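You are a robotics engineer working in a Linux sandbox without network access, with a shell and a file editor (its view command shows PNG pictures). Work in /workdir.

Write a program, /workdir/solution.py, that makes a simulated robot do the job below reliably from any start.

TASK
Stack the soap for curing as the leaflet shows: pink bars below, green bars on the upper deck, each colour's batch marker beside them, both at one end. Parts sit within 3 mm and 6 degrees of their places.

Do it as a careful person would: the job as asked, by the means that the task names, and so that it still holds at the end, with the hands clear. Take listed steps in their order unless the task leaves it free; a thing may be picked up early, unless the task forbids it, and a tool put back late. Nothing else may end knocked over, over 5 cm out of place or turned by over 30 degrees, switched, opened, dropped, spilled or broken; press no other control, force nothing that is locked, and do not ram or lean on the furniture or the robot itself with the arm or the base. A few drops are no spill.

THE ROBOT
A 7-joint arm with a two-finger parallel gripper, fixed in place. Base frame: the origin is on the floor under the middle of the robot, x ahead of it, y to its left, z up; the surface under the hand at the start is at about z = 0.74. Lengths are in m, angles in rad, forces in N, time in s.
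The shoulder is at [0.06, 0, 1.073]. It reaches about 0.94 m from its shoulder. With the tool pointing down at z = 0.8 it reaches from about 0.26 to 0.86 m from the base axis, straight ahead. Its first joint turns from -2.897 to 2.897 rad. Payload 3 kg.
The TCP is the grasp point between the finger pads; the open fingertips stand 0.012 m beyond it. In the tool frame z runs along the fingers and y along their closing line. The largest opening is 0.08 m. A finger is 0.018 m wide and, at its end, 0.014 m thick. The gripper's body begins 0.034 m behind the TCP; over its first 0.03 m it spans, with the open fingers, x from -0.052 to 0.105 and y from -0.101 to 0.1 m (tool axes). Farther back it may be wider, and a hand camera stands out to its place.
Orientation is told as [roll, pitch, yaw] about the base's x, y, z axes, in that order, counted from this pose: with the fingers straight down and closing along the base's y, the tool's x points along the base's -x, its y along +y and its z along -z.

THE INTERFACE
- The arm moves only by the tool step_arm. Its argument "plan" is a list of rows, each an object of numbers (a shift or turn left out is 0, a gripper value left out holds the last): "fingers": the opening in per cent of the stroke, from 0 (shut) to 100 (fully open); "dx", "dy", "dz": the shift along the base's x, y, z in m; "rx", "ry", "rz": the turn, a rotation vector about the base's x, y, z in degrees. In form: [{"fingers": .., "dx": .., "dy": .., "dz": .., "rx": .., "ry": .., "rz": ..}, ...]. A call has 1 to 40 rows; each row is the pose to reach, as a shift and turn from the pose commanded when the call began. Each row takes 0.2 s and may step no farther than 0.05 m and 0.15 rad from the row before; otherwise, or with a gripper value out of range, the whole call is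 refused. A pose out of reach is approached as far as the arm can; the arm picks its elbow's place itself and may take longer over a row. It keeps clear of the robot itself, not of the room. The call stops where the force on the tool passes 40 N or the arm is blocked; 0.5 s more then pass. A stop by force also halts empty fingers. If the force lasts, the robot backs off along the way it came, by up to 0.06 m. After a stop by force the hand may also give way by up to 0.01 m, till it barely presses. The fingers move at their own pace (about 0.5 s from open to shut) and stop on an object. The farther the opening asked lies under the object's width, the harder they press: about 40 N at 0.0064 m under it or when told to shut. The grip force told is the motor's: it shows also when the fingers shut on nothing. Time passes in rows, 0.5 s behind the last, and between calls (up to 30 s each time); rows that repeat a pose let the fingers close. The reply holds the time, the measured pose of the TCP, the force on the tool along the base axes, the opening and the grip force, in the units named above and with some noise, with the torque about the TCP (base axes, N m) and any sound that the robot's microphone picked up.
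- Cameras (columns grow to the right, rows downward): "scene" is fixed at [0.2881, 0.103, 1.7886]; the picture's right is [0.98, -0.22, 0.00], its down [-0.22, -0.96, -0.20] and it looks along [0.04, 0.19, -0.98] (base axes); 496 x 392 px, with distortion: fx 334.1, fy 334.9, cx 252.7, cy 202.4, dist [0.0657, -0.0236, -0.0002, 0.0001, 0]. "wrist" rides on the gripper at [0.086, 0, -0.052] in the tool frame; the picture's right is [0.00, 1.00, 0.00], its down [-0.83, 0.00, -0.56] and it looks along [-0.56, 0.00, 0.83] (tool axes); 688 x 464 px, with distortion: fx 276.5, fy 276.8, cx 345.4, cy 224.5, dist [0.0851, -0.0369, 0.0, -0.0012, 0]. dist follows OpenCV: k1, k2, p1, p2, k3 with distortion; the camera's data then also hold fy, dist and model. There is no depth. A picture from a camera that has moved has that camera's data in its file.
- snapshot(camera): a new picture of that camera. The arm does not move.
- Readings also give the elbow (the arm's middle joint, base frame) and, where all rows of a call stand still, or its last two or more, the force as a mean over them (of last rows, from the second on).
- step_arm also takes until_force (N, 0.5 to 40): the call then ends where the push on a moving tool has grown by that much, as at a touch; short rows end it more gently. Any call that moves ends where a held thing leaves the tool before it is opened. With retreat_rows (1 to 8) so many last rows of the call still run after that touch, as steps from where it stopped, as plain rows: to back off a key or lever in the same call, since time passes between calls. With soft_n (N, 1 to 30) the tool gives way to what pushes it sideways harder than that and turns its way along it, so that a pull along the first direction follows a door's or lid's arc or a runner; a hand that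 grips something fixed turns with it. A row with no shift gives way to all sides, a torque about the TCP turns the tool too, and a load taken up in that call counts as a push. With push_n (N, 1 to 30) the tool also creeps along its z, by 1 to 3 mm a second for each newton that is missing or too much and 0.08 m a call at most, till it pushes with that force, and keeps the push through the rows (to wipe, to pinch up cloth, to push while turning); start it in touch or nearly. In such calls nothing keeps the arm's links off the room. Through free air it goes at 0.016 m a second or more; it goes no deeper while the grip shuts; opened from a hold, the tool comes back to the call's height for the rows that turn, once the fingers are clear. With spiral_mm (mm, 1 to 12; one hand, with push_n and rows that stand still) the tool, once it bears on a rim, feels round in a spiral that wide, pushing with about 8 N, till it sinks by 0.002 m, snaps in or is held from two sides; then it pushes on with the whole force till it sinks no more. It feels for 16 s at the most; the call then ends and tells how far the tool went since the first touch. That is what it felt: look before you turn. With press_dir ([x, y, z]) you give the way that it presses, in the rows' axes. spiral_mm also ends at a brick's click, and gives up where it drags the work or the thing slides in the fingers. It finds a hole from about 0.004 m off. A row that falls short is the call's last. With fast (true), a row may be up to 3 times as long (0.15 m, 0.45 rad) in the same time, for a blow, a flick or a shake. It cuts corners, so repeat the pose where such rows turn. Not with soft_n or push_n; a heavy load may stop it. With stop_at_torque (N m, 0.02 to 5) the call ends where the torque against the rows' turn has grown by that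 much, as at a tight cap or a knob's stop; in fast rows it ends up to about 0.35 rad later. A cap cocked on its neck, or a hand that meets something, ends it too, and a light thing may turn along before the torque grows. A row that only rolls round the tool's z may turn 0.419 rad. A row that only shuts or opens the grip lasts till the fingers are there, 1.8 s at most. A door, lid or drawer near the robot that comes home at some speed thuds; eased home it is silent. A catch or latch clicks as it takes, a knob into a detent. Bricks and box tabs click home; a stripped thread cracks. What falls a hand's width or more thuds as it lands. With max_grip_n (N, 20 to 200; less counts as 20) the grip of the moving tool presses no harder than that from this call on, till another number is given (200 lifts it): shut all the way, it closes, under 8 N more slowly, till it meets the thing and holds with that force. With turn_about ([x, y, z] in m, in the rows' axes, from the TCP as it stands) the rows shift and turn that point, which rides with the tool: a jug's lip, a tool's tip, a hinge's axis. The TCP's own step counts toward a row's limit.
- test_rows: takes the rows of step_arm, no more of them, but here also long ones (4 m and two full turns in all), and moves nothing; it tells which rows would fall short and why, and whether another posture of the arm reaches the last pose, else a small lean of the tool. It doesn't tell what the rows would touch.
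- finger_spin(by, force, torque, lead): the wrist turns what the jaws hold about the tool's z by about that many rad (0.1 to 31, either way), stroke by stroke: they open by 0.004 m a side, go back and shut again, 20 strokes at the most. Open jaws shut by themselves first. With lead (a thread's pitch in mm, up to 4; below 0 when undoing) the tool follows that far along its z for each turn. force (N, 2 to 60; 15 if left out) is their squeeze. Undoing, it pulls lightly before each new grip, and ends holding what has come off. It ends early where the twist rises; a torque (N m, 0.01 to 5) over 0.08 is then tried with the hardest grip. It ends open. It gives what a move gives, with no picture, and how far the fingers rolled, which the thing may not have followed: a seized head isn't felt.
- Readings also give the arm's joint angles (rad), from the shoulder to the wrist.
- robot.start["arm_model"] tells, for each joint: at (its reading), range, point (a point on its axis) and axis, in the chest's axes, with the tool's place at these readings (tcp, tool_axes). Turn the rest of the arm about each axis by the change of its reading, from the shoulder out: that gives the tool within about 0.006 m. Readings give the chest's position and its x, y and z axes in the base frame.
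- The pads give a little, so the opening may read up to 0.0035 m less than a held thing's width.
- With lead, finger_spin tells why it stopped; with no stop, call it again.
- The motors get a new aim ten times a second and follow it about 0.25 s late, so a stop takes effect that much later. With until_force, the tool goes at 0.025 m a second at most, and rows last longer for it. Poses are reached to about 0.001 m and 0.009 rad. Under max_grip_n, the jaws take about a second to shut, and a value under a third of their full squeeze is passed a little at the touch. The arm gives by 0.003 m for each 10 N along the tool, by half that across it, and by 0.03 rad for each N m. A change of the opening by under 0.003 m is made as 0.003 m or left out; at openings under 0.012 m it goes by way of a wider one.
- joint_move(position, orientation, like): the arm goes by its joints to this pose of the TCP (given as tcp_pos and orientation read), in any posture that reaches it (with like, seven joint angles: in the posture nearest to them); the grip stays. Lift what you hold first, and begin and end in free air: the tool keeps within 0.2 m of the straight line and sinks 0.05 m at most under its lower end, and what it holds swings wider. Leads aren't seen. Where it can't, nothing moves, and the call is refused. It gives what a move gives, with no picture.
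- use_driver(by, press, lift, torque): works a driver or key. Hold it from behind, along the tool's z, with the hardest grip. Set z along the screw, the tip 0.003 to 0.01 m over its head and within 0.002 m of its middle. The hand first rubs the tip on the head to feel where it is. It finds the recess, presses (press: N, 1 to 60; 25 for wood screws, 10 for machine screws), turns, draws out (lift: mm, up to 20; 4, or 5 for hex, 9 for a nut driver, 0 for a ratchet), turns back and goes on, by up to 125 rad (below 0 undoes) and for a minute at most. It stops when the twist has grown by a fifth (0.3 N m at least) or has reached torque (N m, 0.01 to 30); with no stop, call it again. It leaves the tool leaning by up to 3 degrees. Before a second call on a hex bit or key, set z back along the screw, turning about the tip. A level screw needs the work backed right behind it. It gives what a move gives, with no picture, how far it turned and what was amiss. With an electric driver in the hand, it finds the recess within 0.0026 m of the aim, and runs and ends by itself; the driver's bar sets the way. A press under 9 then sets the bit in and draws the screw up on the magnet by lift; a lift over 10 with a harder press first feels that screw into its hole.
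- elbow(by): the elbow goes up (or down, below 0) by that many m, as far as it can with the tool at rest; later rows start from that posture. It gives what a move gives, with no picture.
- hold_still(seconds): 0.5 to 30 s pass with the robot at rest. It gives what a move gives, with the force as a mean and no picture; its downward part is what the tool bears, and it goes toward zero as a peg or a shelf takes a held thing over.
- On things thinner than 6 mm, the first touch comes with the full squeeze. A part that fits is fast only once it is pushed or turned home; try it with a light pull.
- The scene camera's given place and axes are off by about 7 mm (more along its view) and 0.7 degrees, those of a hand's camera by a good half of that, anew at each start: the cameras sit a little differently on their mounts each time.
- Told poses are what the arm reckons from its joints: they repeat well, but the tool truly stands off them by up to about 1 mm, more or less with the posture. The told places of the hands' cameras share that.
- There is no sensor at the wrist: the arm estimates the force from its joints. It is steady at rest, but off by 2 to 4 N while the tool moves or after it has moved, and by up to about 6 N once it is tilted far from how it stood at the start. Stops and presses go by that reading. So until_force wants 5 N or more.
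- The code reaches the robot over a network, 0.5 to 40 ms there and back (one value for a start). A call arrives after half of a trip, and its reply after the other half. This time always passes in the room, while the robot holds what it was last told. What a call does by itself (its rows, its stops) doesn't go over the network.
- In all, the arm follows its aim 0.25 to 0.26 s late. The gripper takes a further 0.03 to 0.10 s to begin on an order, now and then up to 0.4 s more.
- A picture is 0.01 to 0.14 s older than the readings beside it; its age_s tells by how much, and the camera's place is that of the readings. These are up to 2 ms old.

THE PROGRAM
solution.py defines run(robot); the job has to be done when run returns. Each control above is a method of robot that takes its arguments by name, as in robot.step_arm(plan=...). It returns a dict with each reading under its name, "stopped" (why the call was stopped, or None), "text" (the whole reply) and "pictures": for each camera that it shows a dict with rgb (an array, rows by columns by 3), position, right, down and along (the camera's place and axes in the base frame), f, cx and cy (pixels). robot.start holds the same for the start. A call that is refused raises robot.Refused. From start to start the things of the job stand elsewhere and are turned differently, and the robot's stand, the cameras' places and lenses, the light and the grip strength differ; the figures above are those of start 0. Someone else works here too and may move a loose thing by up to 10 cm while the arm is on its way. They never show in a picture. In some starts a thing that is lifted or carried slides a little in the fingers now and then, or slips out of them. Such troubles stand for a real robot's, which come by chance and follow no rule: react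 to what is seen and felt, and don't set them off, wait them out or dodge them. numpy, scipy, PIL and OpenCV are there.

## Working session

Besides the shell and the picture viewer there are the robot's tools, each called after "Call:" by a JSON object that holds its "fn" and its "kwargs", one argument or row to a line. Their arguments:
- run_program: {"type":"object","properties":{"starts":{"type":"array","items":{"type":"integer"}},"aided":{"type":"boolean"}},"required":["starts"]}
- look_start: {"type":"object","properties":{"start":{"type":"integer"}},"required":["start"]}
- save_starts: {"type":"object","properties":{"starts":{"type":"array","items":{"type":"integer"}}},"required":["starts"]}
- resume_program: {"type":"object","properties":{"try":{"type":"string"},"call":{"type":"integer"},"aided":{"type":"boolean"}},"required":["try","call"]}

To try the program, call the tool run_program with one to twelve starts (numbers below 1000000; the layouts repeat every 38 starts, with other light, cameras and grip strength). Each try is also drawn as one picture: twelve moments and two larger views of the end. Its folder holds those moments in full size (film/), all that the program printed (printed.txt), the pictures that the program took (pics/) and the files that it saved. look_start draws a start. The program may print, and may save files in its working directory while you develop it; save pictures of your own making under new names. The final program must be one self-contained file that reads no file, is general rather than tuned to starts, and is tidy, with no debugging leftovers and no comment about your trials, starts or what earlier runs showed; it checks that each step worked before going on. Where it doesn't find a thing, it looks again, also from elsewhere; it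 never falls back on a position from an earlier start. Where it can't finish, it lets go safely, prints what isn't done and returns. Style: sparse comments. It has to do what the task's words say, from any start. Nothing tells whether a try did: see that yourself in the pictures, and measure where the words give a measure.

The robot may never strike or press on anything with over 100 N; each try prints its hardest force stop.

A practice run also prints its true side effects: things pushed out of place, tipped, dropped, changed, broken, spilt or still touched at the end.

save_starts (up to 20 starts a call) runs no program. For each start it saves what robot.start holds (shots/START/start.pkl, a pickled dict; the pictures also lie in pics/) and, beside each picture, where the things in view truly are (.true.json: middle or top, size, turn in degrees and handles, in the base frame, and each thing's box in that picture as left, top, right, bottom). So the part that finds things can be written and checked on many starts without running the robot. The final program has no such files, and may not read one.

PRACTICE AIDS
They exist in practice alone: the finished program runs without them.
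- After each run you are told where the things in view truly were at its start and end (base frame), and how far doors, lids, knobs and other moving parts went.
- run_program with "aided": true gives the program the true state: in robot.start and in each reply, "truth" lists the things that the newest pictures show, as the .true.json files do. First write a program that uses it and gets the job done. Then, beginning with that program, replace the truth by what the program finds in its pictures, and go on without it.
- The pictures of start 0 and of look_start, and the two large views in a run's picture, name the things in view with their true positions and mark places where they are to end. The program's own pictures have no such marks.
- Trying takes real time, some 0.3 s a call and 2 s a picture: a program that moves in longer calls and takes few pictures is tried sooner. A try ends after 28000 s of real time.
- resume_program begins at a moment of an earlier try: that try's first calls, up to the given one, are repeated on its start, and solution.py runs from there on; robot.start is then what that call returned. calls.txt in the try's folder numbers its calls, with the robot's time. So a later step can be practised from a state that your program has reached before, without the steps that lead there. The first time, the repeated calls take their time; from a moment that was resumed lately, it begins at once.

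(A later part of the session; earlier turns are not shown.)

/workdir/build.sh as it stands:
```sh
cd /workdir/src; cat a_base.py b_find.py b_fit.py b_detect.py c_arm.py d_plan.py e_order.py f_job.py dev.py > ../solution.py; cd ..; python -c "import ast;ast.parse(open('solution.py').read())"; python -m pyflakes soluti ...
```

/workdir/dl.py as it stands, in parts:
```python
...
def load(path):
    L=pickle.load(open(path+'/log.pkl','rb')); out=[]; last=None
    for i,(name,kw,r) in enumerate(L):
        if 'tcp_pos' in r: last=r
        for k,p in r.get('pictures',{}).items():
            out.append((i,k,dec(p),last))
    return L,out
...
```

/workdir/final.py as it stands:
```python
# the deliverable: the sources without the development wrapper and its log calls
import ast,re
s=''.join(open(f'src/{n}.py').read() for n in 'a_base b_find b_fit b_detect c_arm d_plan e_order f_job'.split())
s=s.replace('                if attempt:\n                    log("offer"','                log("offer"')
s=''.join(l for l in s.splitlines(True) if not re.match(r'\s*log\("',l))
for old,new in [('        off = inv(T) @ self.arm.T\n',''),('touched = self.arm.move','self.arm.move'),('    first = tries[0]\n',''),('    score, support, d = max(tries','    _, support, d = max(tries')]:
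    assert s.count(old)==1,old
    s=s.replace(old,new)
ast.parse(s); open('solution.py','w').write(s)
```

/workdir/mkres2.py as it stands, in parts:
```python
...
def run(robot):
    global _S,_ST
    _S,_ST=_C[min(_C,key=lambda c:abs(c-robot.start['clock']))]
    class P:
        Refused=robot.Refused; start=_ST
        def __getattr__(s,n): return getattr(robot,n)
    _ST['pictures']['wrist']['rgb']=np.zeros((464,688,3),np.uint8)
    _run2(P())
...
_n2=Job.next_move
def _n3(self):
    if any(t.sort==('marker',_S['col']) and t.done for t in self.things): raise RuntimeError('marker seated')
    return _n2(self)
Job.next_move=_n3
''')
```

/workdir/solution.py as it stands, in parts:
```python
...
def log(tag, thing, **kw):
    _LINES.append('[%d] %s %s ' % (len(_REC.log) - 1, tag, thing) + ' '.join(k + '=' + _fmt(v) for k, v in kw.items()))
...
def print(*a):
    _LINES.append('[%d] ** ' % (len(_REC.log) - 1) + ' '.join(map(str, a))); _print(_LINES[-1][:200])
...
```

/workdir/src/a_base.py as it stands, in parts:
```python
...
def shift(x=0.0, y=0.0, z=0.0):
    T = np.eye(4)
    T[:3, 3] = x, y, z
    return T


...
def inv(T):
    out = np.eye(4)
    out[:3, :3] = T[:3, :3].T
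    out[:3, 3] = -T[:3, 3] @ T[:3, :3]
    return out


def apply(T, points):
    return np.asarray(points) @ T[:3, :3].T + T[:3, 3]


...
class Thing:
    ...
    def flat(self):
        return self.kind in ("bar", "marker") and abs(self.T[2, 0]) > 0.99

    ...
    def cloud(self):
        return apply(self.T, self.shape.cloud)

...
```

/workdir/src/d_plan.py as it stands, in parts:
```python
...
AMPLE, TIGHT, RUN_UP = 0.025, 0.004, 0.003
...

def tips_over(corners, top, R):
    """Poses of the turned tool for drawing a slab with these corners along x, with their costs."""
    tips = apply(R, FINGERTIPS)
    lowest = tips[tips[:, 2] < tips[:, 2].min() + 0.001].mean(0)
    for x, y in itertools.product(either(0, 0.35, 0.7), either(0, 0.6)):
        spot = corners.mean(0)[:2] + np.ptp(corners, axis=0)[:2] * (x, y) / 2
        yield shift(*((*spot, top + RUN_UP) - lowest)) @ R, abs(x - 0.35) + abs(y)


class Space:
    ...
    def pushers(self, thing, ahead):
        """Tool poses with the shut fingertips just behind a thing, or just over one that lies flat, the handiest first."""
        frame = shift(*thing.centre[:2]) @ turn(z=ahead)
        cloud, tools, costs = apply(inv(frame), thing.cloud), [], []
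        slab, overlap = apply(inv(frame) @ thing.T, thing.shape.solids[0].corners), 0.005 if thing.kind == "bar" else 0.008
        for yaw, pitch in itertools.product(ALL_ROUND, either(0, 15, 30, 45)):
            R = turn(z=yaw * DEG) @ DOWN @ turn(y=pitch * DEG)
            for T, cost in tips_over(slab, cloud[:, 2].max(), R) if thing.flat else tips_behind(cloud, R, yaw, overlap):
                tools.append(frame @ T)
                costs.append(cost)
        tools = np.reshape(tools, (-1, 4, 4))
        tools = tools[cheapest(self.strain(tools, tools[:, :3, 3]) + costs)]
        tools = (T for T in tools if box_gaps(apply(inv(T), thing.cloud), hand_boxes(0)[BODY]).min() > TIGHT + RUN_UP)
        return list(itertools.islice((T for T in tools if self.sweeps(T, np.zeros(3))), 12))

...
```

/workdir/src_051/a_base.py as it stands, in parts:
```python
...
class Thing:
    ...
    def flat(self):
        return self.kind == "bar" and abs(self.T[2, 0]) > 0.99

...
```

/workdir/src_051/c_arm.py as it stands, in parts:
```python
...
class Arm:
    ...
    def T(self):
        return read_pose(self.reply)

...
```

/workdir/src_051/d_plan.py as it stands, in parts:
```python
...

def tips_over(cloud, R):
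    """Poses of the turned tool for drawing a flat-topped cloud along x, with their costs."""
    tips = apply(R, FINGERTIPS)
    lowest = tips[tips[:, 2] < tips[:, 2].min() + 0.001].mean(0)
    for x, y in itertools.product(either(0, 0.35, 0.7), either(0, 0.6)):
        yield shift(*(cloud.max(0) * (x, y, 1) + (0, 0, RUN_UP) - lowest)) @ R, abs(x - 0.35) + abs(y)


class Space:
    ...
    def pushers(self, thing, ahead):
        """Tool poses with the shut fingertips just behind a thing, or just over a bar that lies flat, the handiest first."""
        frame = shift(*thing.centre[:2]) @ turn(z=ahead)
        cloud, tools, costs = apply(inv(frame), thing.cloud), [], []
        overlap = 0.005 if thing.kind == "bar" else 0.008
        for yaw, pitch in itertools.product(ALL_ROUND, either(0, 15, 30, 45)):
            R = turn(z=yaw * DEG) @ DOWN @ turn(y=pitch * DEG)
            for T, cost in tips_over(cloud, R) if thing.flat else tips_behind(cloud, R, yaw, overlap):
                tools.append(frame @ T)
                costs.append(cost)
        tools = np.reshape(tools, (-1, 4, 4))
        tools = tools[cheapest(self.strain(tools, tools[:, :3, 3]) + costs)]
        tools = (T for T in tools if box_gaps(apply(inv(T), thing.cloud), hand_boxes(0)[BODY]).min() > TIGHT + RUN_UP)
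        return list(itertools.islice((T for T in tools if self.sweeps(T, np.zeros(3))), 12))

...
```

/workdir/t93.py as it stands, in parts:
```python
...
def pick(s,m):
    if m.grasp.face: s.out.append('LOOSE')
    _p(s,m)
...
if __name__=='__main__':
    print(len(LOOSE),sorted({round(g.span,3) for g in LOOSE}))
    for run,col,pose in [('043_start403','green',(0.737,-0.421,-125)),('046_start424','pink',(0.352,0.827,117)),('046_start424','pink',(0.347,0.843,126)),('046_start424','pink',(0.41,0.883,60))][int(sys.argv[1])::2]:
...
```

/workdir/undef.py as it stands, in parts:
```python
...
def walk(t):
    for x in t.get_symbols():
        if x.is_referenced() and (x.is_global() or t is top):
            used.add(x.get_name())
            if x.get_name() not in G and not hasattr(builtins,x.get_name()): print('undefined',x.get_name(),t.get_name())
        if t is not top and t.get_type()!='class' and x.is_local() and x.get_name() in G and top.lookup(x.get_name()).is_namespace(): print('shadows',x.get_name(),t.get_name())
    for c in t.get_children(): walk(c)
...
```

View /workdir/runs/058_start462/film.png

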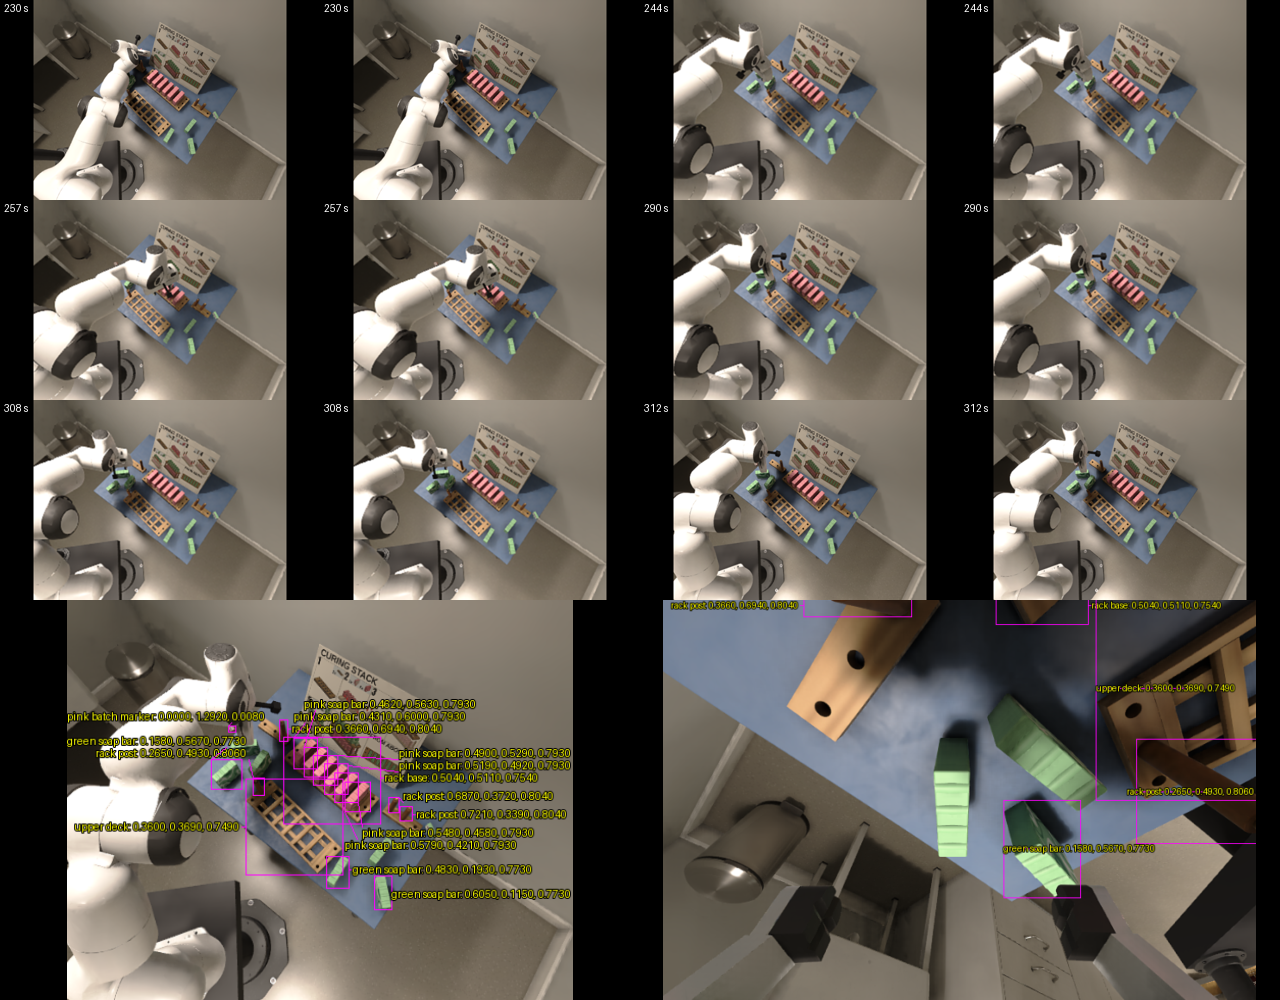

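```bash
cd /workdir && export OMP_NUM_THREADS=1 && sed -i 's/\bLOOSE\b/LOOSE_GRASPS/' src/d_plan.py && sed -i 's/len(LOOSE)/len(LOOSE_GRASPS)/; s/in LOOSE}/in LOOSE_GRASPS}/' t93.py && python - <<'EOF'
import pickle,ast,collections,subprocess
L=pickle.load(open('runs/058_start462/log.pkl','rb'))
for e in L[1:6]: print(e[0], e[2].get('width'), e[2].get('tcp_pos'), e[2].get('stopped'))
subprocess.run(['python','final.py'])
t=ast.parse(open('solution.py').read()); n=collections.Counter()
for s in t.body:
    if isinstance(s,(ast.FunctionDef,ast.ClassDef)): n[s.name]+=1
    elif isinstance(s,ast.Assign):
        for x in ast.walk(ast.Tuple(s.targets)):
            if isinstance(x,ast.Name): n[x.id]+=1
print('twice:',[k for k,v in n.items() if v>1])
EOF
python mkres2.py >/dev/null
```

```text
hold_still 0.0118 [0.3521, 0.8223, 0.8673] None
step_arm 0.0118 [0.35, 0.8237, 0.8767] None
elbow 0.0118 [0.3496, 0.8238, 0.8774] None
step_arm 0.08 [0.29, 0.6502, 1.0121] None
step_arm 0.08 [0.2455, 0.5194, 1.0113] None
twice: ['SHAPES']
```

Call:
{"fn": "resume_program", "kwargs": {
  "try": "055_start441",
  "call": 201
}}

```text
start 441: the program ran to its end; ended at 893 s after 294 calls; force stops 0; side effects: none; picture: runs/060_start441/film.png
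truly, at the start (base frame, m): rack base middle [0.532, -0.083, 0.754], turned -85.0 degrees; upper deck middle [0.371, -0.1, 0.749], turned -90.0 degrees; rack post middle [0.599, 0.132, 0.804], turned 0.0 degrees; rack post middle [0.599, 0.18, 0.804], turned 0.0 degrees; rack post middle [0.599, -0.322, 0.804], turned 0.0 degrees; rack post middle [0.599, -0.37, 0.804], turned 0.0 degrees; pink soap bar middle [0.333, 0.123, 0.773], turned -15.0 degrees; pink soap bar middle [0.35, 0.255, 0.773], turned 17.0 degrees; pink soap bar middle [0.38, -0.382, 0.773], turned 3.0 degrees; pink soap bar middle [0.5, 0.177, 0.773], turned 12.0 degrees; pink soap bar middle [0.516, -0.311, 0.773], turned -14.0 degrees; pink soap bar middle [0.47, -0.435, 0.773], turned -13.0 degrees; pink batch marker middle [0.663, 0.236, 0.765], turned -7.0 degrees; green soap bar middle [0.364, 0.188, 0.773], turned 0.0 degrees; green soap bar middle [0.396, -0.307, 0.773], turned -1.0 degrees; green soap bar middle [0.361, -0.434, 0.773], turned -5.0 degrees
truly, at the end (base frame, m): rack base middle [0.532, -0.083, 0.754], turned -85.0 degrees; upper deck middle [0.532, -0.083, 0.872], turned -85.0 degrees; rack post middle [0.478, 0.07, 0.815], turned -21.0 degrees; rack post middle [0.505, -0.243, 0.815], turned 9.0 degrees; pink soap bar middle [0.525, -0.015, 0.793], turned 5.0 degrees; pink soap bar middle [0.534, -0.108, 0.793], turned 5.0 degrees; pink soap bar middle [0.521, 0.032, 0.793], turned 5.0 degrees; pink soap bar middle [0.53, -0.06, 0.793], turned 5.0 degrees; pink soap bar middle [0.541, -0.199, 0.793], turned 5.0 degrees; pink soap bar middle [0.538, -0.152, 0.793], turned 5.0 degrees; green soap bar middle [0.534, -0.108, 0.906], turned 5.0 degrees; green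 soap bar middle [0.53, -0.06, 0.906], turned -175.0 degrees; green soap bar middle [0.539, -0.152, 0.906], turned 5.0 degrees; green soap bar middle [0.52, 0.032, 0.906], turned 5.0 degrees; green soap bar middle [0.525, -0.015, 0.906], turned -173.0 degrees; green soap bar middle [0.542, -0.2, 0.906], turned 5.0 degrees
[41] ** Setback: the grip on the green marker failed.
[92] ** STOP stopped in row 10: the held thing left the tool; the commanded pose is now the measured one
[92] ** Setback: the green bar slipped out.
[226] ** STOP stopped in row 2: the held thing left the tool; the commanded pose is now the measured one
[226] ** Setback: the green bar slipped out.
[294] ** Stopped: there is no room or reach for moving the green marker. Not done: 1 x green marker.
295 calls, 83 pictures, 672 s, cpu 126 s
```

```bash
cd /workdir; for r in $(ls -t runs | head -1); do echo $r; grep -v "stock\|travel\|offer" runs/$r/log.txt | cut -c1-190; echo; done
```

```text
060_start441
[34] examined green marker n=3 at=(752.6 -412.6 748.3) z=(-1.0 0.0 -0.1)
[34] MOVE green marker cost=7.01 to=table
[37] locate green marker kept=0.79 best=0.87 moved=0.4mm/0.6°
[39] grip green marker width=0.00 off=(0.0 -0.1 0.2) r=(-0.0 -0.0 -0.1) lean=16.00 at=(-11.1 0.0 35.0)
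[41] ** Setback: the grip on the green marker failed.
[71] examined green marker n=1 at=(843.9 -439.2 748.0) z=(1.0 0.0 -0.1)
[71] MOVE green bar cost=0.06 to=('bar', 'green')
[74] locate green bar kept=0.82 best=0.76 moved=1.4mm/0.3°
[76] grip green bar width=25.70 off=(0.1 -0.0 -0.4) r=(0.2 -0.1 -0.2) lean=0.00 at=(0.0 0.0 45.5)
[80] load green bar first=1.08 sup=1.16 gain=40.46 d=(-0.0 -0.0 -0.0) r=(-0.0 0.0 -0.0) n=128
[80] locate deck kept=0.51 best=0.66 moved=1.0mm/0.2°
[82] down green bar off=(0.1 -0.2 -12.9) r=(-0.1 0.1 0.2) touched=False short=-0.20 f=(-1.8 0.9 4.6)
[85] put green bar sup=0.81 d=(-0.8 -1.1 0.0) r=(0.0 0.0 -0.0)
[85] MOVE green bar cost=0.07 to=('bar', 'green')
[87] locate green bar kept=0.68 best=0.81 moved=0.7mm/0.4°
[89] grip green bar width=25.70 off=(-0.2 -0.5 -0.3) r=(0.0 0.0 0.1) lean=0.00 at=(0.0 0.0 45.5)
[92] ** STOP stopped in row 10: the held thing left the tool; the commanded pose is now the measured one
[92] ** Setback: the green bar slipped out.
[131] ridges green bar a=0.73 b=-0.75
[131] examined green bar n=4 at=(395.0 -113.8 752.0) z=(1.0 -0.0 0.0)
[131] MOVE green bar cost=8.69 to=table
[133] locate green bar kept=0.66 best=0.84 moved=1.3mm/0.4°
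[135] grip green bar width=66.00 off=(0.9 -0.3 0.0) r=(-0.0 -0.0 0.1) lean=14.94 at=(5.0 -20.0 33.0)
[141] load green bar first=0.86 sup=0.91 gain=36.81 d=(-0.0 0.0 0.0) r=(0.0 -0.0 -0.0) n=128
[143] down green bar off=(5.0 -0.2 -1.0) r=(-0.1 -0.2 0.2) touched=True short=-1.00 f=(-1.6 -3.4 4.8)
[159] put green bar sup=0.78 d=(0.3 0.0 -0.5) r=(-0.0 0.5 -0.0)
[159] MOVE green bar cost=8.62 to=table
[164] locate green bar kept=0.59 best=0.79 moved=0.1mm/0.3°
[166] grip green bar width=25.70 off=(0.0 0.3 0.3) r=(-0.2 0.2 0.1) lean=30.00 at=(0.0 -24.0 45.5)
[172] load green bar first=0.90 sup=0.97 gain=39.08 d=(-0.0 0.0 0.0) r=(0.0 0.0 0.0) n=128
[174] down green bar off=(4.2 -0.2 -2.5) r=(0.0 0.2 0.1) touched=True short=0.07 f=(0.0 -1.6 0.3)
[177] put green bar sup=0.62 d=(-0.1 -0.5 0.0) r=(0.0 0.0 -0.9)
[177] MOVE green bar cost=0.05 to=('bar', 'green')
[181] locate green bar kept=0.62 best=0.89 moved=0.8mm/0.2°
[183] grip green bar width=25.70 off=(0.3 -0.1 0.2) r=(-0.0 -0.0 -0.2) lean=0.00 at=(0.0 0.0 45.5)
[187] load green bar first=0.99 sup=1.14 gain=91.32 d=(-0.0 -0.0 -0.0) r=(0.0 -0.0 -0.0) n=128
[187] locate deck kept=0.67 best=0.68 moved=0.3mm/0.0°
[189] down green bar off=(-0.4 0.0 -13.3) r=(-0.1 0.1 -0.1) touched=True short=-0.30 f=(1.9 0.2 1.4)
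[192] put green bar sup=0.85 d=(-0.2 -0.4 0.0) r=(0.0 0.0 -0.0)
[192] MOVE green bar cost=0.03 to=('bar', 'green')
[195] locate green bar kept=0.67 best=0.76 moved=1.7mm/0.2°
[197] grip green bar width=25.70 off=(-0.3 -0.4 -0.4) r=(-0.1 0.2 -0.0) lean=0.00 at=(0.0 0.0 45.5)
[201] load green bar first=1.05 sup=1.14 gain=58.61 d=(0.0 -0.0 0.0) r=(-0.0 0.0 0.0) n=128
[201] locate deck kept=0.67 best=0.66 moved=0.3mm/0.0°
[203] down green bar off=(-0.4 -0.0 -13.2) r=(-0.0 0.2 0.1) touched=True short=0.10 f=(-0.7 -0.1 1.1)
[206] put green bar sup=0.81 d=(-0.3 -0.4 0.0) r=(0.0 0.0 -0.0)
[206] MOVE green bar cost=3.23 to=('bar', 'green')
[209] locate green bar kept=0.60 best=0.76 moved=0.8mm/0.2°
[211] grip green bar width=25.70 off=(0.2 0.1 0.2) r=(0.3 -0.2 0.3) lean=0.00 at=(0.0 0.0 58.5)
[216] load green bar first=0.93 sup=1.01 gain=47.22 d=(-0.0 -0.0 -0.0) r=(-0.0 -0.0 -0.0) n=128
[216] locate deck kept=0.65 best=0.66 moved=0.1mm/0.0°
[218] down green bar off=(-0.2 -0.2 -13.5) r=(-0.1 0.0 -0.2) touched=True short=-0.20 f=(-0.3 -0.2 1.2)
[221] put green bar sup=0.72 d=(-0.7 -0.9 0.0) r=(0.0 0.0 -0.0)
[221] MOVE green bar cost=3.52 to=('bar', 'green')
[223] locate green bar kept=0.57 best=0.69 moved=0.7mm/0.9°
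[225] grip green bar width=25.70 off=(-0.4 0.9 -0.2) r=(-0.2 0.1 -0.1) lean=0.00 at=(0.0 -12.0 58.5)
[226] ** STOP stopped in row 2: the held thing left the tool; the commanded pose is now the measured one
[226] ** Setback: the green bar slipped out.
[256] unwind None rows=35 q=(0.4 -0.4 -1.4 3.0 -0.5 -0.0 -3.6)
[259] unwound None q=(-0.2 -0.2 -0.0 2.1 -0.0 1.3 0.0)
[267] ridges green bar a=1.13 b=0.00
[267] examined green bar n=4 at=(374.4 -216.9 773.7) z=(0.0 0.0 1.0)
[267] MOVE green bar cost=3.52 to=('bar', 'green')
[271] locate green bar kept=0.67 best=0.67 moved=0.4mm/0.4°
[273] grip green bar width=25.70 off=(0.2 -0.2 -0.2) r=(0.1 -0.2 -0.0) lean=0.00 at=(0.0 -12.0 58.5)
[277] load green bar first=0.98 sup=1.06 gain=56.58 d=(-0.0 -0.0 -0.0) r=(-0.0 -0.0 0.0) n=128
[277] locate deck kept=0.72 best=0.64 moved=0.6mm/0.0°
[279] down green bar off=(-0.0 0.1 -12.9) r=(-0.0 -0.0 -0.0) touched=True short=-0.20 f=(0.9 -0.3 1.0)
[282] put green bar sup=0.84 d=(-0.2 -0.6 0.0) r=(0.0 0.0 -0.3)
[282] MOVE green bar cost=5.25 to=('bar', 'green')
[284] locate green bar kept=0.80 best=0.84 moved=0.9mm/0.2°
[286] grip green bar width=25.70 off=(-0.3 -0.2 0.1) r=(-0.1 0.1 0.2) lean=15.00 at=(0.0 35.0 58.5)
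[289] load green bar first=1.08 sup=1.08 gain=0.00 d=(-0.0 -0.0 -0.0) r=(-0.0 0.0 0.0) n=128
[289] locate deck kept=0.71 best=0.67 moved=0.3mm/0.0°
[291] down green bar off=(-2.6 -0.6 -12.9) r=(-0.1 -0.0 0.2) touched=True short=-0.20 f=(0.6 1.4 0.0)
[294] put green bar sup=0.78 d=(0.6 -0.0 0.0) r=(0.0 0.0 0.0)
[294] ** Stopped: there is no room or reach for moving the green marker. Not done: 1 x green marker.
```

```bash
cd /workdir && export OMP_NUM_THREADS=1 && mv src src_060 && cp -r src_051 src && python - <<'EOF'
def sub(f,a,b):
    s=open(f).read(); assert s.count(a)==1,a; open(f,'w').write(s.replace(a,b))
sub('src/a_base.py','self.kind == "bar" and abs(self.T[2, 0]) > 0.99','self.kind in ("bar", "marker") and abs(self.T[2, 0]) > 0.99')
f='src/d_plan.py'
sub(f,'def tips_over(cloud, R):\n    """Poses of the turned tool for drawing a flat-topped cloud along x, with their costs."""','def tips_over(corners, top, R):\n    """Poses of the turned tool for drawing a slab with these corners along x, with their costs."""')
sub(f,'        yield shift(*(cloud.max(0) * (x, y, 1) + (0, 0, RUN_UP) - lowest)) @ R, abs(x - 0.35) + abs(y)','        spot = corners.mean(0)[:2] + np.ptp(corners, axis=0)[:2] * (x, y) / 2\n        yield shift(*((*spot, top + RUN_UP) - lowest)) @ R, abs(x - 0.35) + abs(y)')
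sub(f,'or just over a bar that lies flat','or just over one that lies flat')
sub(f,'        overlap = 0.005 if thing.kind == "bar" else 0.008','        slab, overlap = apply(inv(frame) @ thing.T, thing.shape.solids[0].corners), 0.005 if thing.kind == "bar" else 0.008')
sub(f,'tips_over(cloud, R) if','tips_over(slab, cloud[:, 2].max(), R) if')
EOF
sed -i 's/if m.grasp.face:/if 0:/; /print(len(LOOSE/d' t93.py; sh build.sh; (timeout 60 python t93.py 0 > o0.txt 2>&1 & timeout 60 python t93.py 1 > o1.txt 2>&1; wait); cut -c1-330 o0.txt o1.txt; sed -n 232,310p src/d_plan.py
```

```text
043_start403 (0.737, -0.421, -125) True 3s PUSHgM42 gM8/45,50
046_start424 (0.347, 0.843, 126) False 30s gB>table gB>table(8s) STIRpM35 FAIL there is no room or re
046_start424 (0.352, 0.827, 117) False 28s P>deck(11s) STIRpM35(10s) FAIL there is no room or re
046_start424 (0.41, 0.883, 60) False 5s FAIL there is no room or re
                if cost < limit:
                    limit, best = cost - 0.05, Move(cost, thing, grasp, *targets[k])
        return best

    def can_take(self, thing, limit=np.inf):
        ways, tools = SQUARE[thing.kind], thing.T @ SQUARE_TOOLS[thing.kind]
        handiest = cheapest(self.strain(tools, thing.centre))[:60]
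        return any(self.rate(tools[i], ways[i].width, thing)[0] < limit for i in handiest)

    def frees(self, thing, way):
        """Whether a thing can be taken once it has gone a way, and also if it falls short."""
        return all(self.can_take(thing.at(shift(*(k * way)) @ thing.T), 1) for k in (1, 1 - 0.012 / norm(way)))

    def slides(self, thing, ways):
        """How far a thing can slide along each row of ways, which begin at nought; it may graze what it lies against."""
        points = thing.cloud[::len(thing.shape.cloud) // 150] + ways[:, :, None]
        margin = self.table.margin(points).min(-1)
        free = margin > min(margin[0, 0] - 0.001, 0.02)
        for other in self.things:
            if norm(other.centre - thing.centre) < other.shape.radius + thing.shape.radius + 0.2:
                gap = (abs(apply(inv(other.T), points) - other.shape.centre) - other.shape.half).max(-1).min(-1)
                free &= gap > min(gap[0, 0] - 0.003, 0.002)
        return np.minimum.accumulate(free, 1)

    def sweeps(self, T, way):
        """Whether the shut hand can come down to a tool pose, go along a level way and leave again."""
        end, shut = shift(*way) @ T, hand_boxes(0)
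        over = [backed(P, rise) for P in (T, end) for rise in (0, 0.02, 0.04, 0.06)]
        gaps = (self.gaps(P, shut) for P in self.kinematics.between(end, T, 0.012) + over)
        return (all(g[FINGERS].min() > 0.0015 and g[BODY].min() > TIGHT for g in gaps)
                and all(map(self.reaches, (T, end, backed(T, 0.06)))))

    def pushers(self, thing, ahead):
        """Tool poses with the shut fingertips just behind a thing, or just over one that lies flat, the handiest first."""
        frame = shift(*thing.centre[:2]) @ turn(z=ahead)
        cloud, tools, costs = apply(inv(frame), thing.cloud), [], []
        slab, overlap = apply(inv(frame) @ thing.T, thing.shape.solids[0].corners), 0.005 if thing.kind == "bar" else 0.008
        for yaw, pitch in itertools.product(ALL_ROUND, either(0, 15, 30, 45)):
            R = turn(z=yaw * DEG) @ DOWN @ turn(y=pitch * DEG)
            for T, cost in tips_over(slab, cloud[:, 2].max(), R) if thing.flat else tips_behind(cloud, R, yaw, overlap):
                tools.append(frame @ T)
                costs.append(cost)
        tools = np.reshape(tools, (-1, 4, 4))
        tools = tools[cheapest(self.strain(tools, tools[:, :3, 3]) + costs)]
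        tools = (T for T in tools if box_gaps(apply(inv(T), thing.cloud), hand_boxes(0)[BODY]).min() > TIGHT + RUN_UP)
        return list(itertools.islice((T for T in tools if self.sweeps(T, np.zeros(3))), 12))

    def crowding(self, points):
        return ndimage.gaussian_filter(np.maximum(self.relief - TABLE - 0.015, 1e-3), 5)[self.cells(points)]

    def push(self, thing, freeing):
        """The handiest push about along a thing's axes, to where it can be taken or else has most room, or None."""
        long = thing.T[:2, thing.shape.half.argmax()] if thing.kind == "post" else max(thing.T[:2, 1:3].T, key=norm)
        axes = np.arctan2(long[1], long[0]) + np.arange(4) * np.pi / 2
        angles, lengths = (axes[:, None] + np.arange(-20, 21, 5) * DEG).ravel(), np.arange(0, 0.19, 0.007)
        ways = lengths[:, None] * np.c_[np.cos(angles), np.sin(angles), 0 * angles][:, None]
        askew = abs(wrap(4 * (angles - axes[0])) / 4)
        costs = np.where(self.slides(thing, ways) & (lengths > 0.02), lengths + 0.1 * askew[:, None], np.inf)
        if not freeing:
            share = self.crowding(thing.centre + ways) / self.crowding(thing.centre)
            costs += np.where(share < 0.8, share, np.inf)
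        tools = [self.pushers(thing, ahead) if np.isfinite(part).any() else []
                 for ahead, part in zip(axes, np.split(costs, 4))]
        costs[np.repeat([not found for found in tools], 9)] = np.inf
        while np.isfinite(costs).any():
            i, k = np.unravel_index(costs.argmin(), costs.shape)
            costs[norm(ways - ways[i, k]) < 0.015] = np.inf
            if not freeing or self.frees(thing, ways[i, k]):
                for T in tools[i // 9]:
                    if self.allows(move := Push(thing, inv(thing.T) @ T, ways[i, k], freeing)):
                        return move
        return None

    def allows(self, move):
        thing, there = move.thing, move.thing.at(move.goal)
        if isinstance(move, Push):
            return (self.sweeps(thing.T @ move.tool, move.way)
                    and self.slides(thing, np.linspace(0, move.way, 20)[None]).all()
                    and (not move.freeing or self.frees(thing, move.way)))
```

```bash
cd /workdir && export OMP_NUM_THREADS=1 && python - <<'EOF'
s=open('mkres2.py').read()
s=s.replace("    return _n2(self)\n","    m=_n2(self)\n    if m.thing.kind!='marker' or len(_REC.log)>75: raise RuntimeError('test over')\n    return m\n")
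open('mkres2.py','w').write(s)
EOF
python mkres2.py >/dev/null
```

```text
(no output)
```

Call:
{"fn": "resume_program", "kwargs": {
  "try": "055_start441",
  "call": 201
}}

```text
start 441: the program ran to its end; ended at 436 s after 53 calls; force stops 0; side effects: none; picture: runs/061_start441/film.png
truly, at the start (base frame, m): rack base middle [0.532, -0.083, 0.754], turned -85.0 degrees; upper deck middle [0.371, -0.1, 0.749], turned -90.0 degrees; rack post middle [0.599, 0.132, 0.804], turned 0.0 degrees; rack post middle [0.599, 0.18, 0.804], turned 0.0 degrees; rack post middle [0.599, -0.322, 0.804], turned 0.0 degrees; rack post middle [0.599, -0.37, 0.804], turned 0.0 degrees; pink soap bar middle [0.333, 0.123, 0.773], turned -15.0 degrees; pink soap bar middle [0.35, 0.255, 0.773], turned 17.0 degrees; pink soap bar middle [0.38, -0.382, 0.773], turned 3.0 degrees; pink soap bar middle [0.5, 0.177, 0.773], turned 12.0 degrees; pink soap bar middle [0.516, -0.311, 0.773], turned -14.0 degrees; pink soap bar middle [0.47, -0.435, 0.773], turned -13.0 degrees; pink batch marker middle [0.663, 0.236, 0.765], turned -7.0 degrees; green soap bar middle [0.364, 0.188, 0.773], turned 0.0 degrees; green soap bar middle [0.396, -0.307, 0.773], turned -1.0 degrees; green soap bar middle [0.361, -0.434, 0.773], turned -5.0 degrees
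truly, at the end (base frame, m): rack base middle [0.532, -0.083, 0.754], turned -85.0 degrees; upper deck middle [0.532, -0.083, 0.872], turned -85.0 degrees; rack post middle [0.558, 0.077, 0.815], turned -60.0 degrees; rack post middle [0.478, 0.07, 0.815], turned -21.0 degrees; rack post middle [0.585, -0.236, 0.816], turned 35.0 degrees; rack post middle [0.505, -0.243, 0.816], turned 9.0 degrees; pink soap bar middle [0.534, -0.108, 0.793], turned 5.0 degrees; pink soap bar middle [0.541, -0.199, 0.793], turned 5.0 degrees; pink soap bar middle [0.538, -0.152, 0.793], turned 5.0 degrees; pink batch marker middle [0.546, -0.24, 0.78], turned -176.0 degrees; green soap bar middle [0.364, 0.188, 0.773], turned 0.0 degrees; green soap bar middle [0.396, -0.307, 0.773], turned -1.0 degrees; green soap bar middle [0.361, -0.434, 0.773], turned -5.0 degrees; green soap bar middle [0.473, 0.145, 0.773], turned 0.0 degrees; green soap bar middle [0.466, 0.231, 0.773], turned 179.0 degrees; green soap bar middle [0.516, -0.377, 0.773], turned -10.0 degrees
[53] ** Stopped: test over. Not done: 1 x green marker, 6 x green bar.
54 calls, 18 pictures, 116 s, cpu 33 s
```

```bash
cd /workdir; for r in $(ls -t runs | head -1); do echo $r; grep -v "stock\|travel\|offer" runs/$r/log.txt | cut -c1-190; echo; done
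```

```text
061_start441
[34] examined green marker n=3 at=(752.7 -412.4 748.3) z=(-1.0 0.0 -0.1)
[39] pushed green marker way=(-38.9 15.8 0.0) at=(716.4 -397.0 748.3)
[53] examined green marker n=4 at=(843.5 -439.3 748.3) z=(-1.0 0.0 -0.1)
[53] ** Stopped: test over. Not done: 1 x green marker, 6 x green bar.
```

```bash
cd /workdir && mv src src_061 && cp -r src_051 src && python final.py && cmp solution.py solution_051.py && echo same && grep -n -i "log(\|pickle\|truth\|open(" solution.py; wc -l solution.py
```

```text
same
334:    levels = np.log(cv2.GaussianBlur(rgb.astype(np.float32), (0, 0), 0.8) + 6)
2232 solution.py
```

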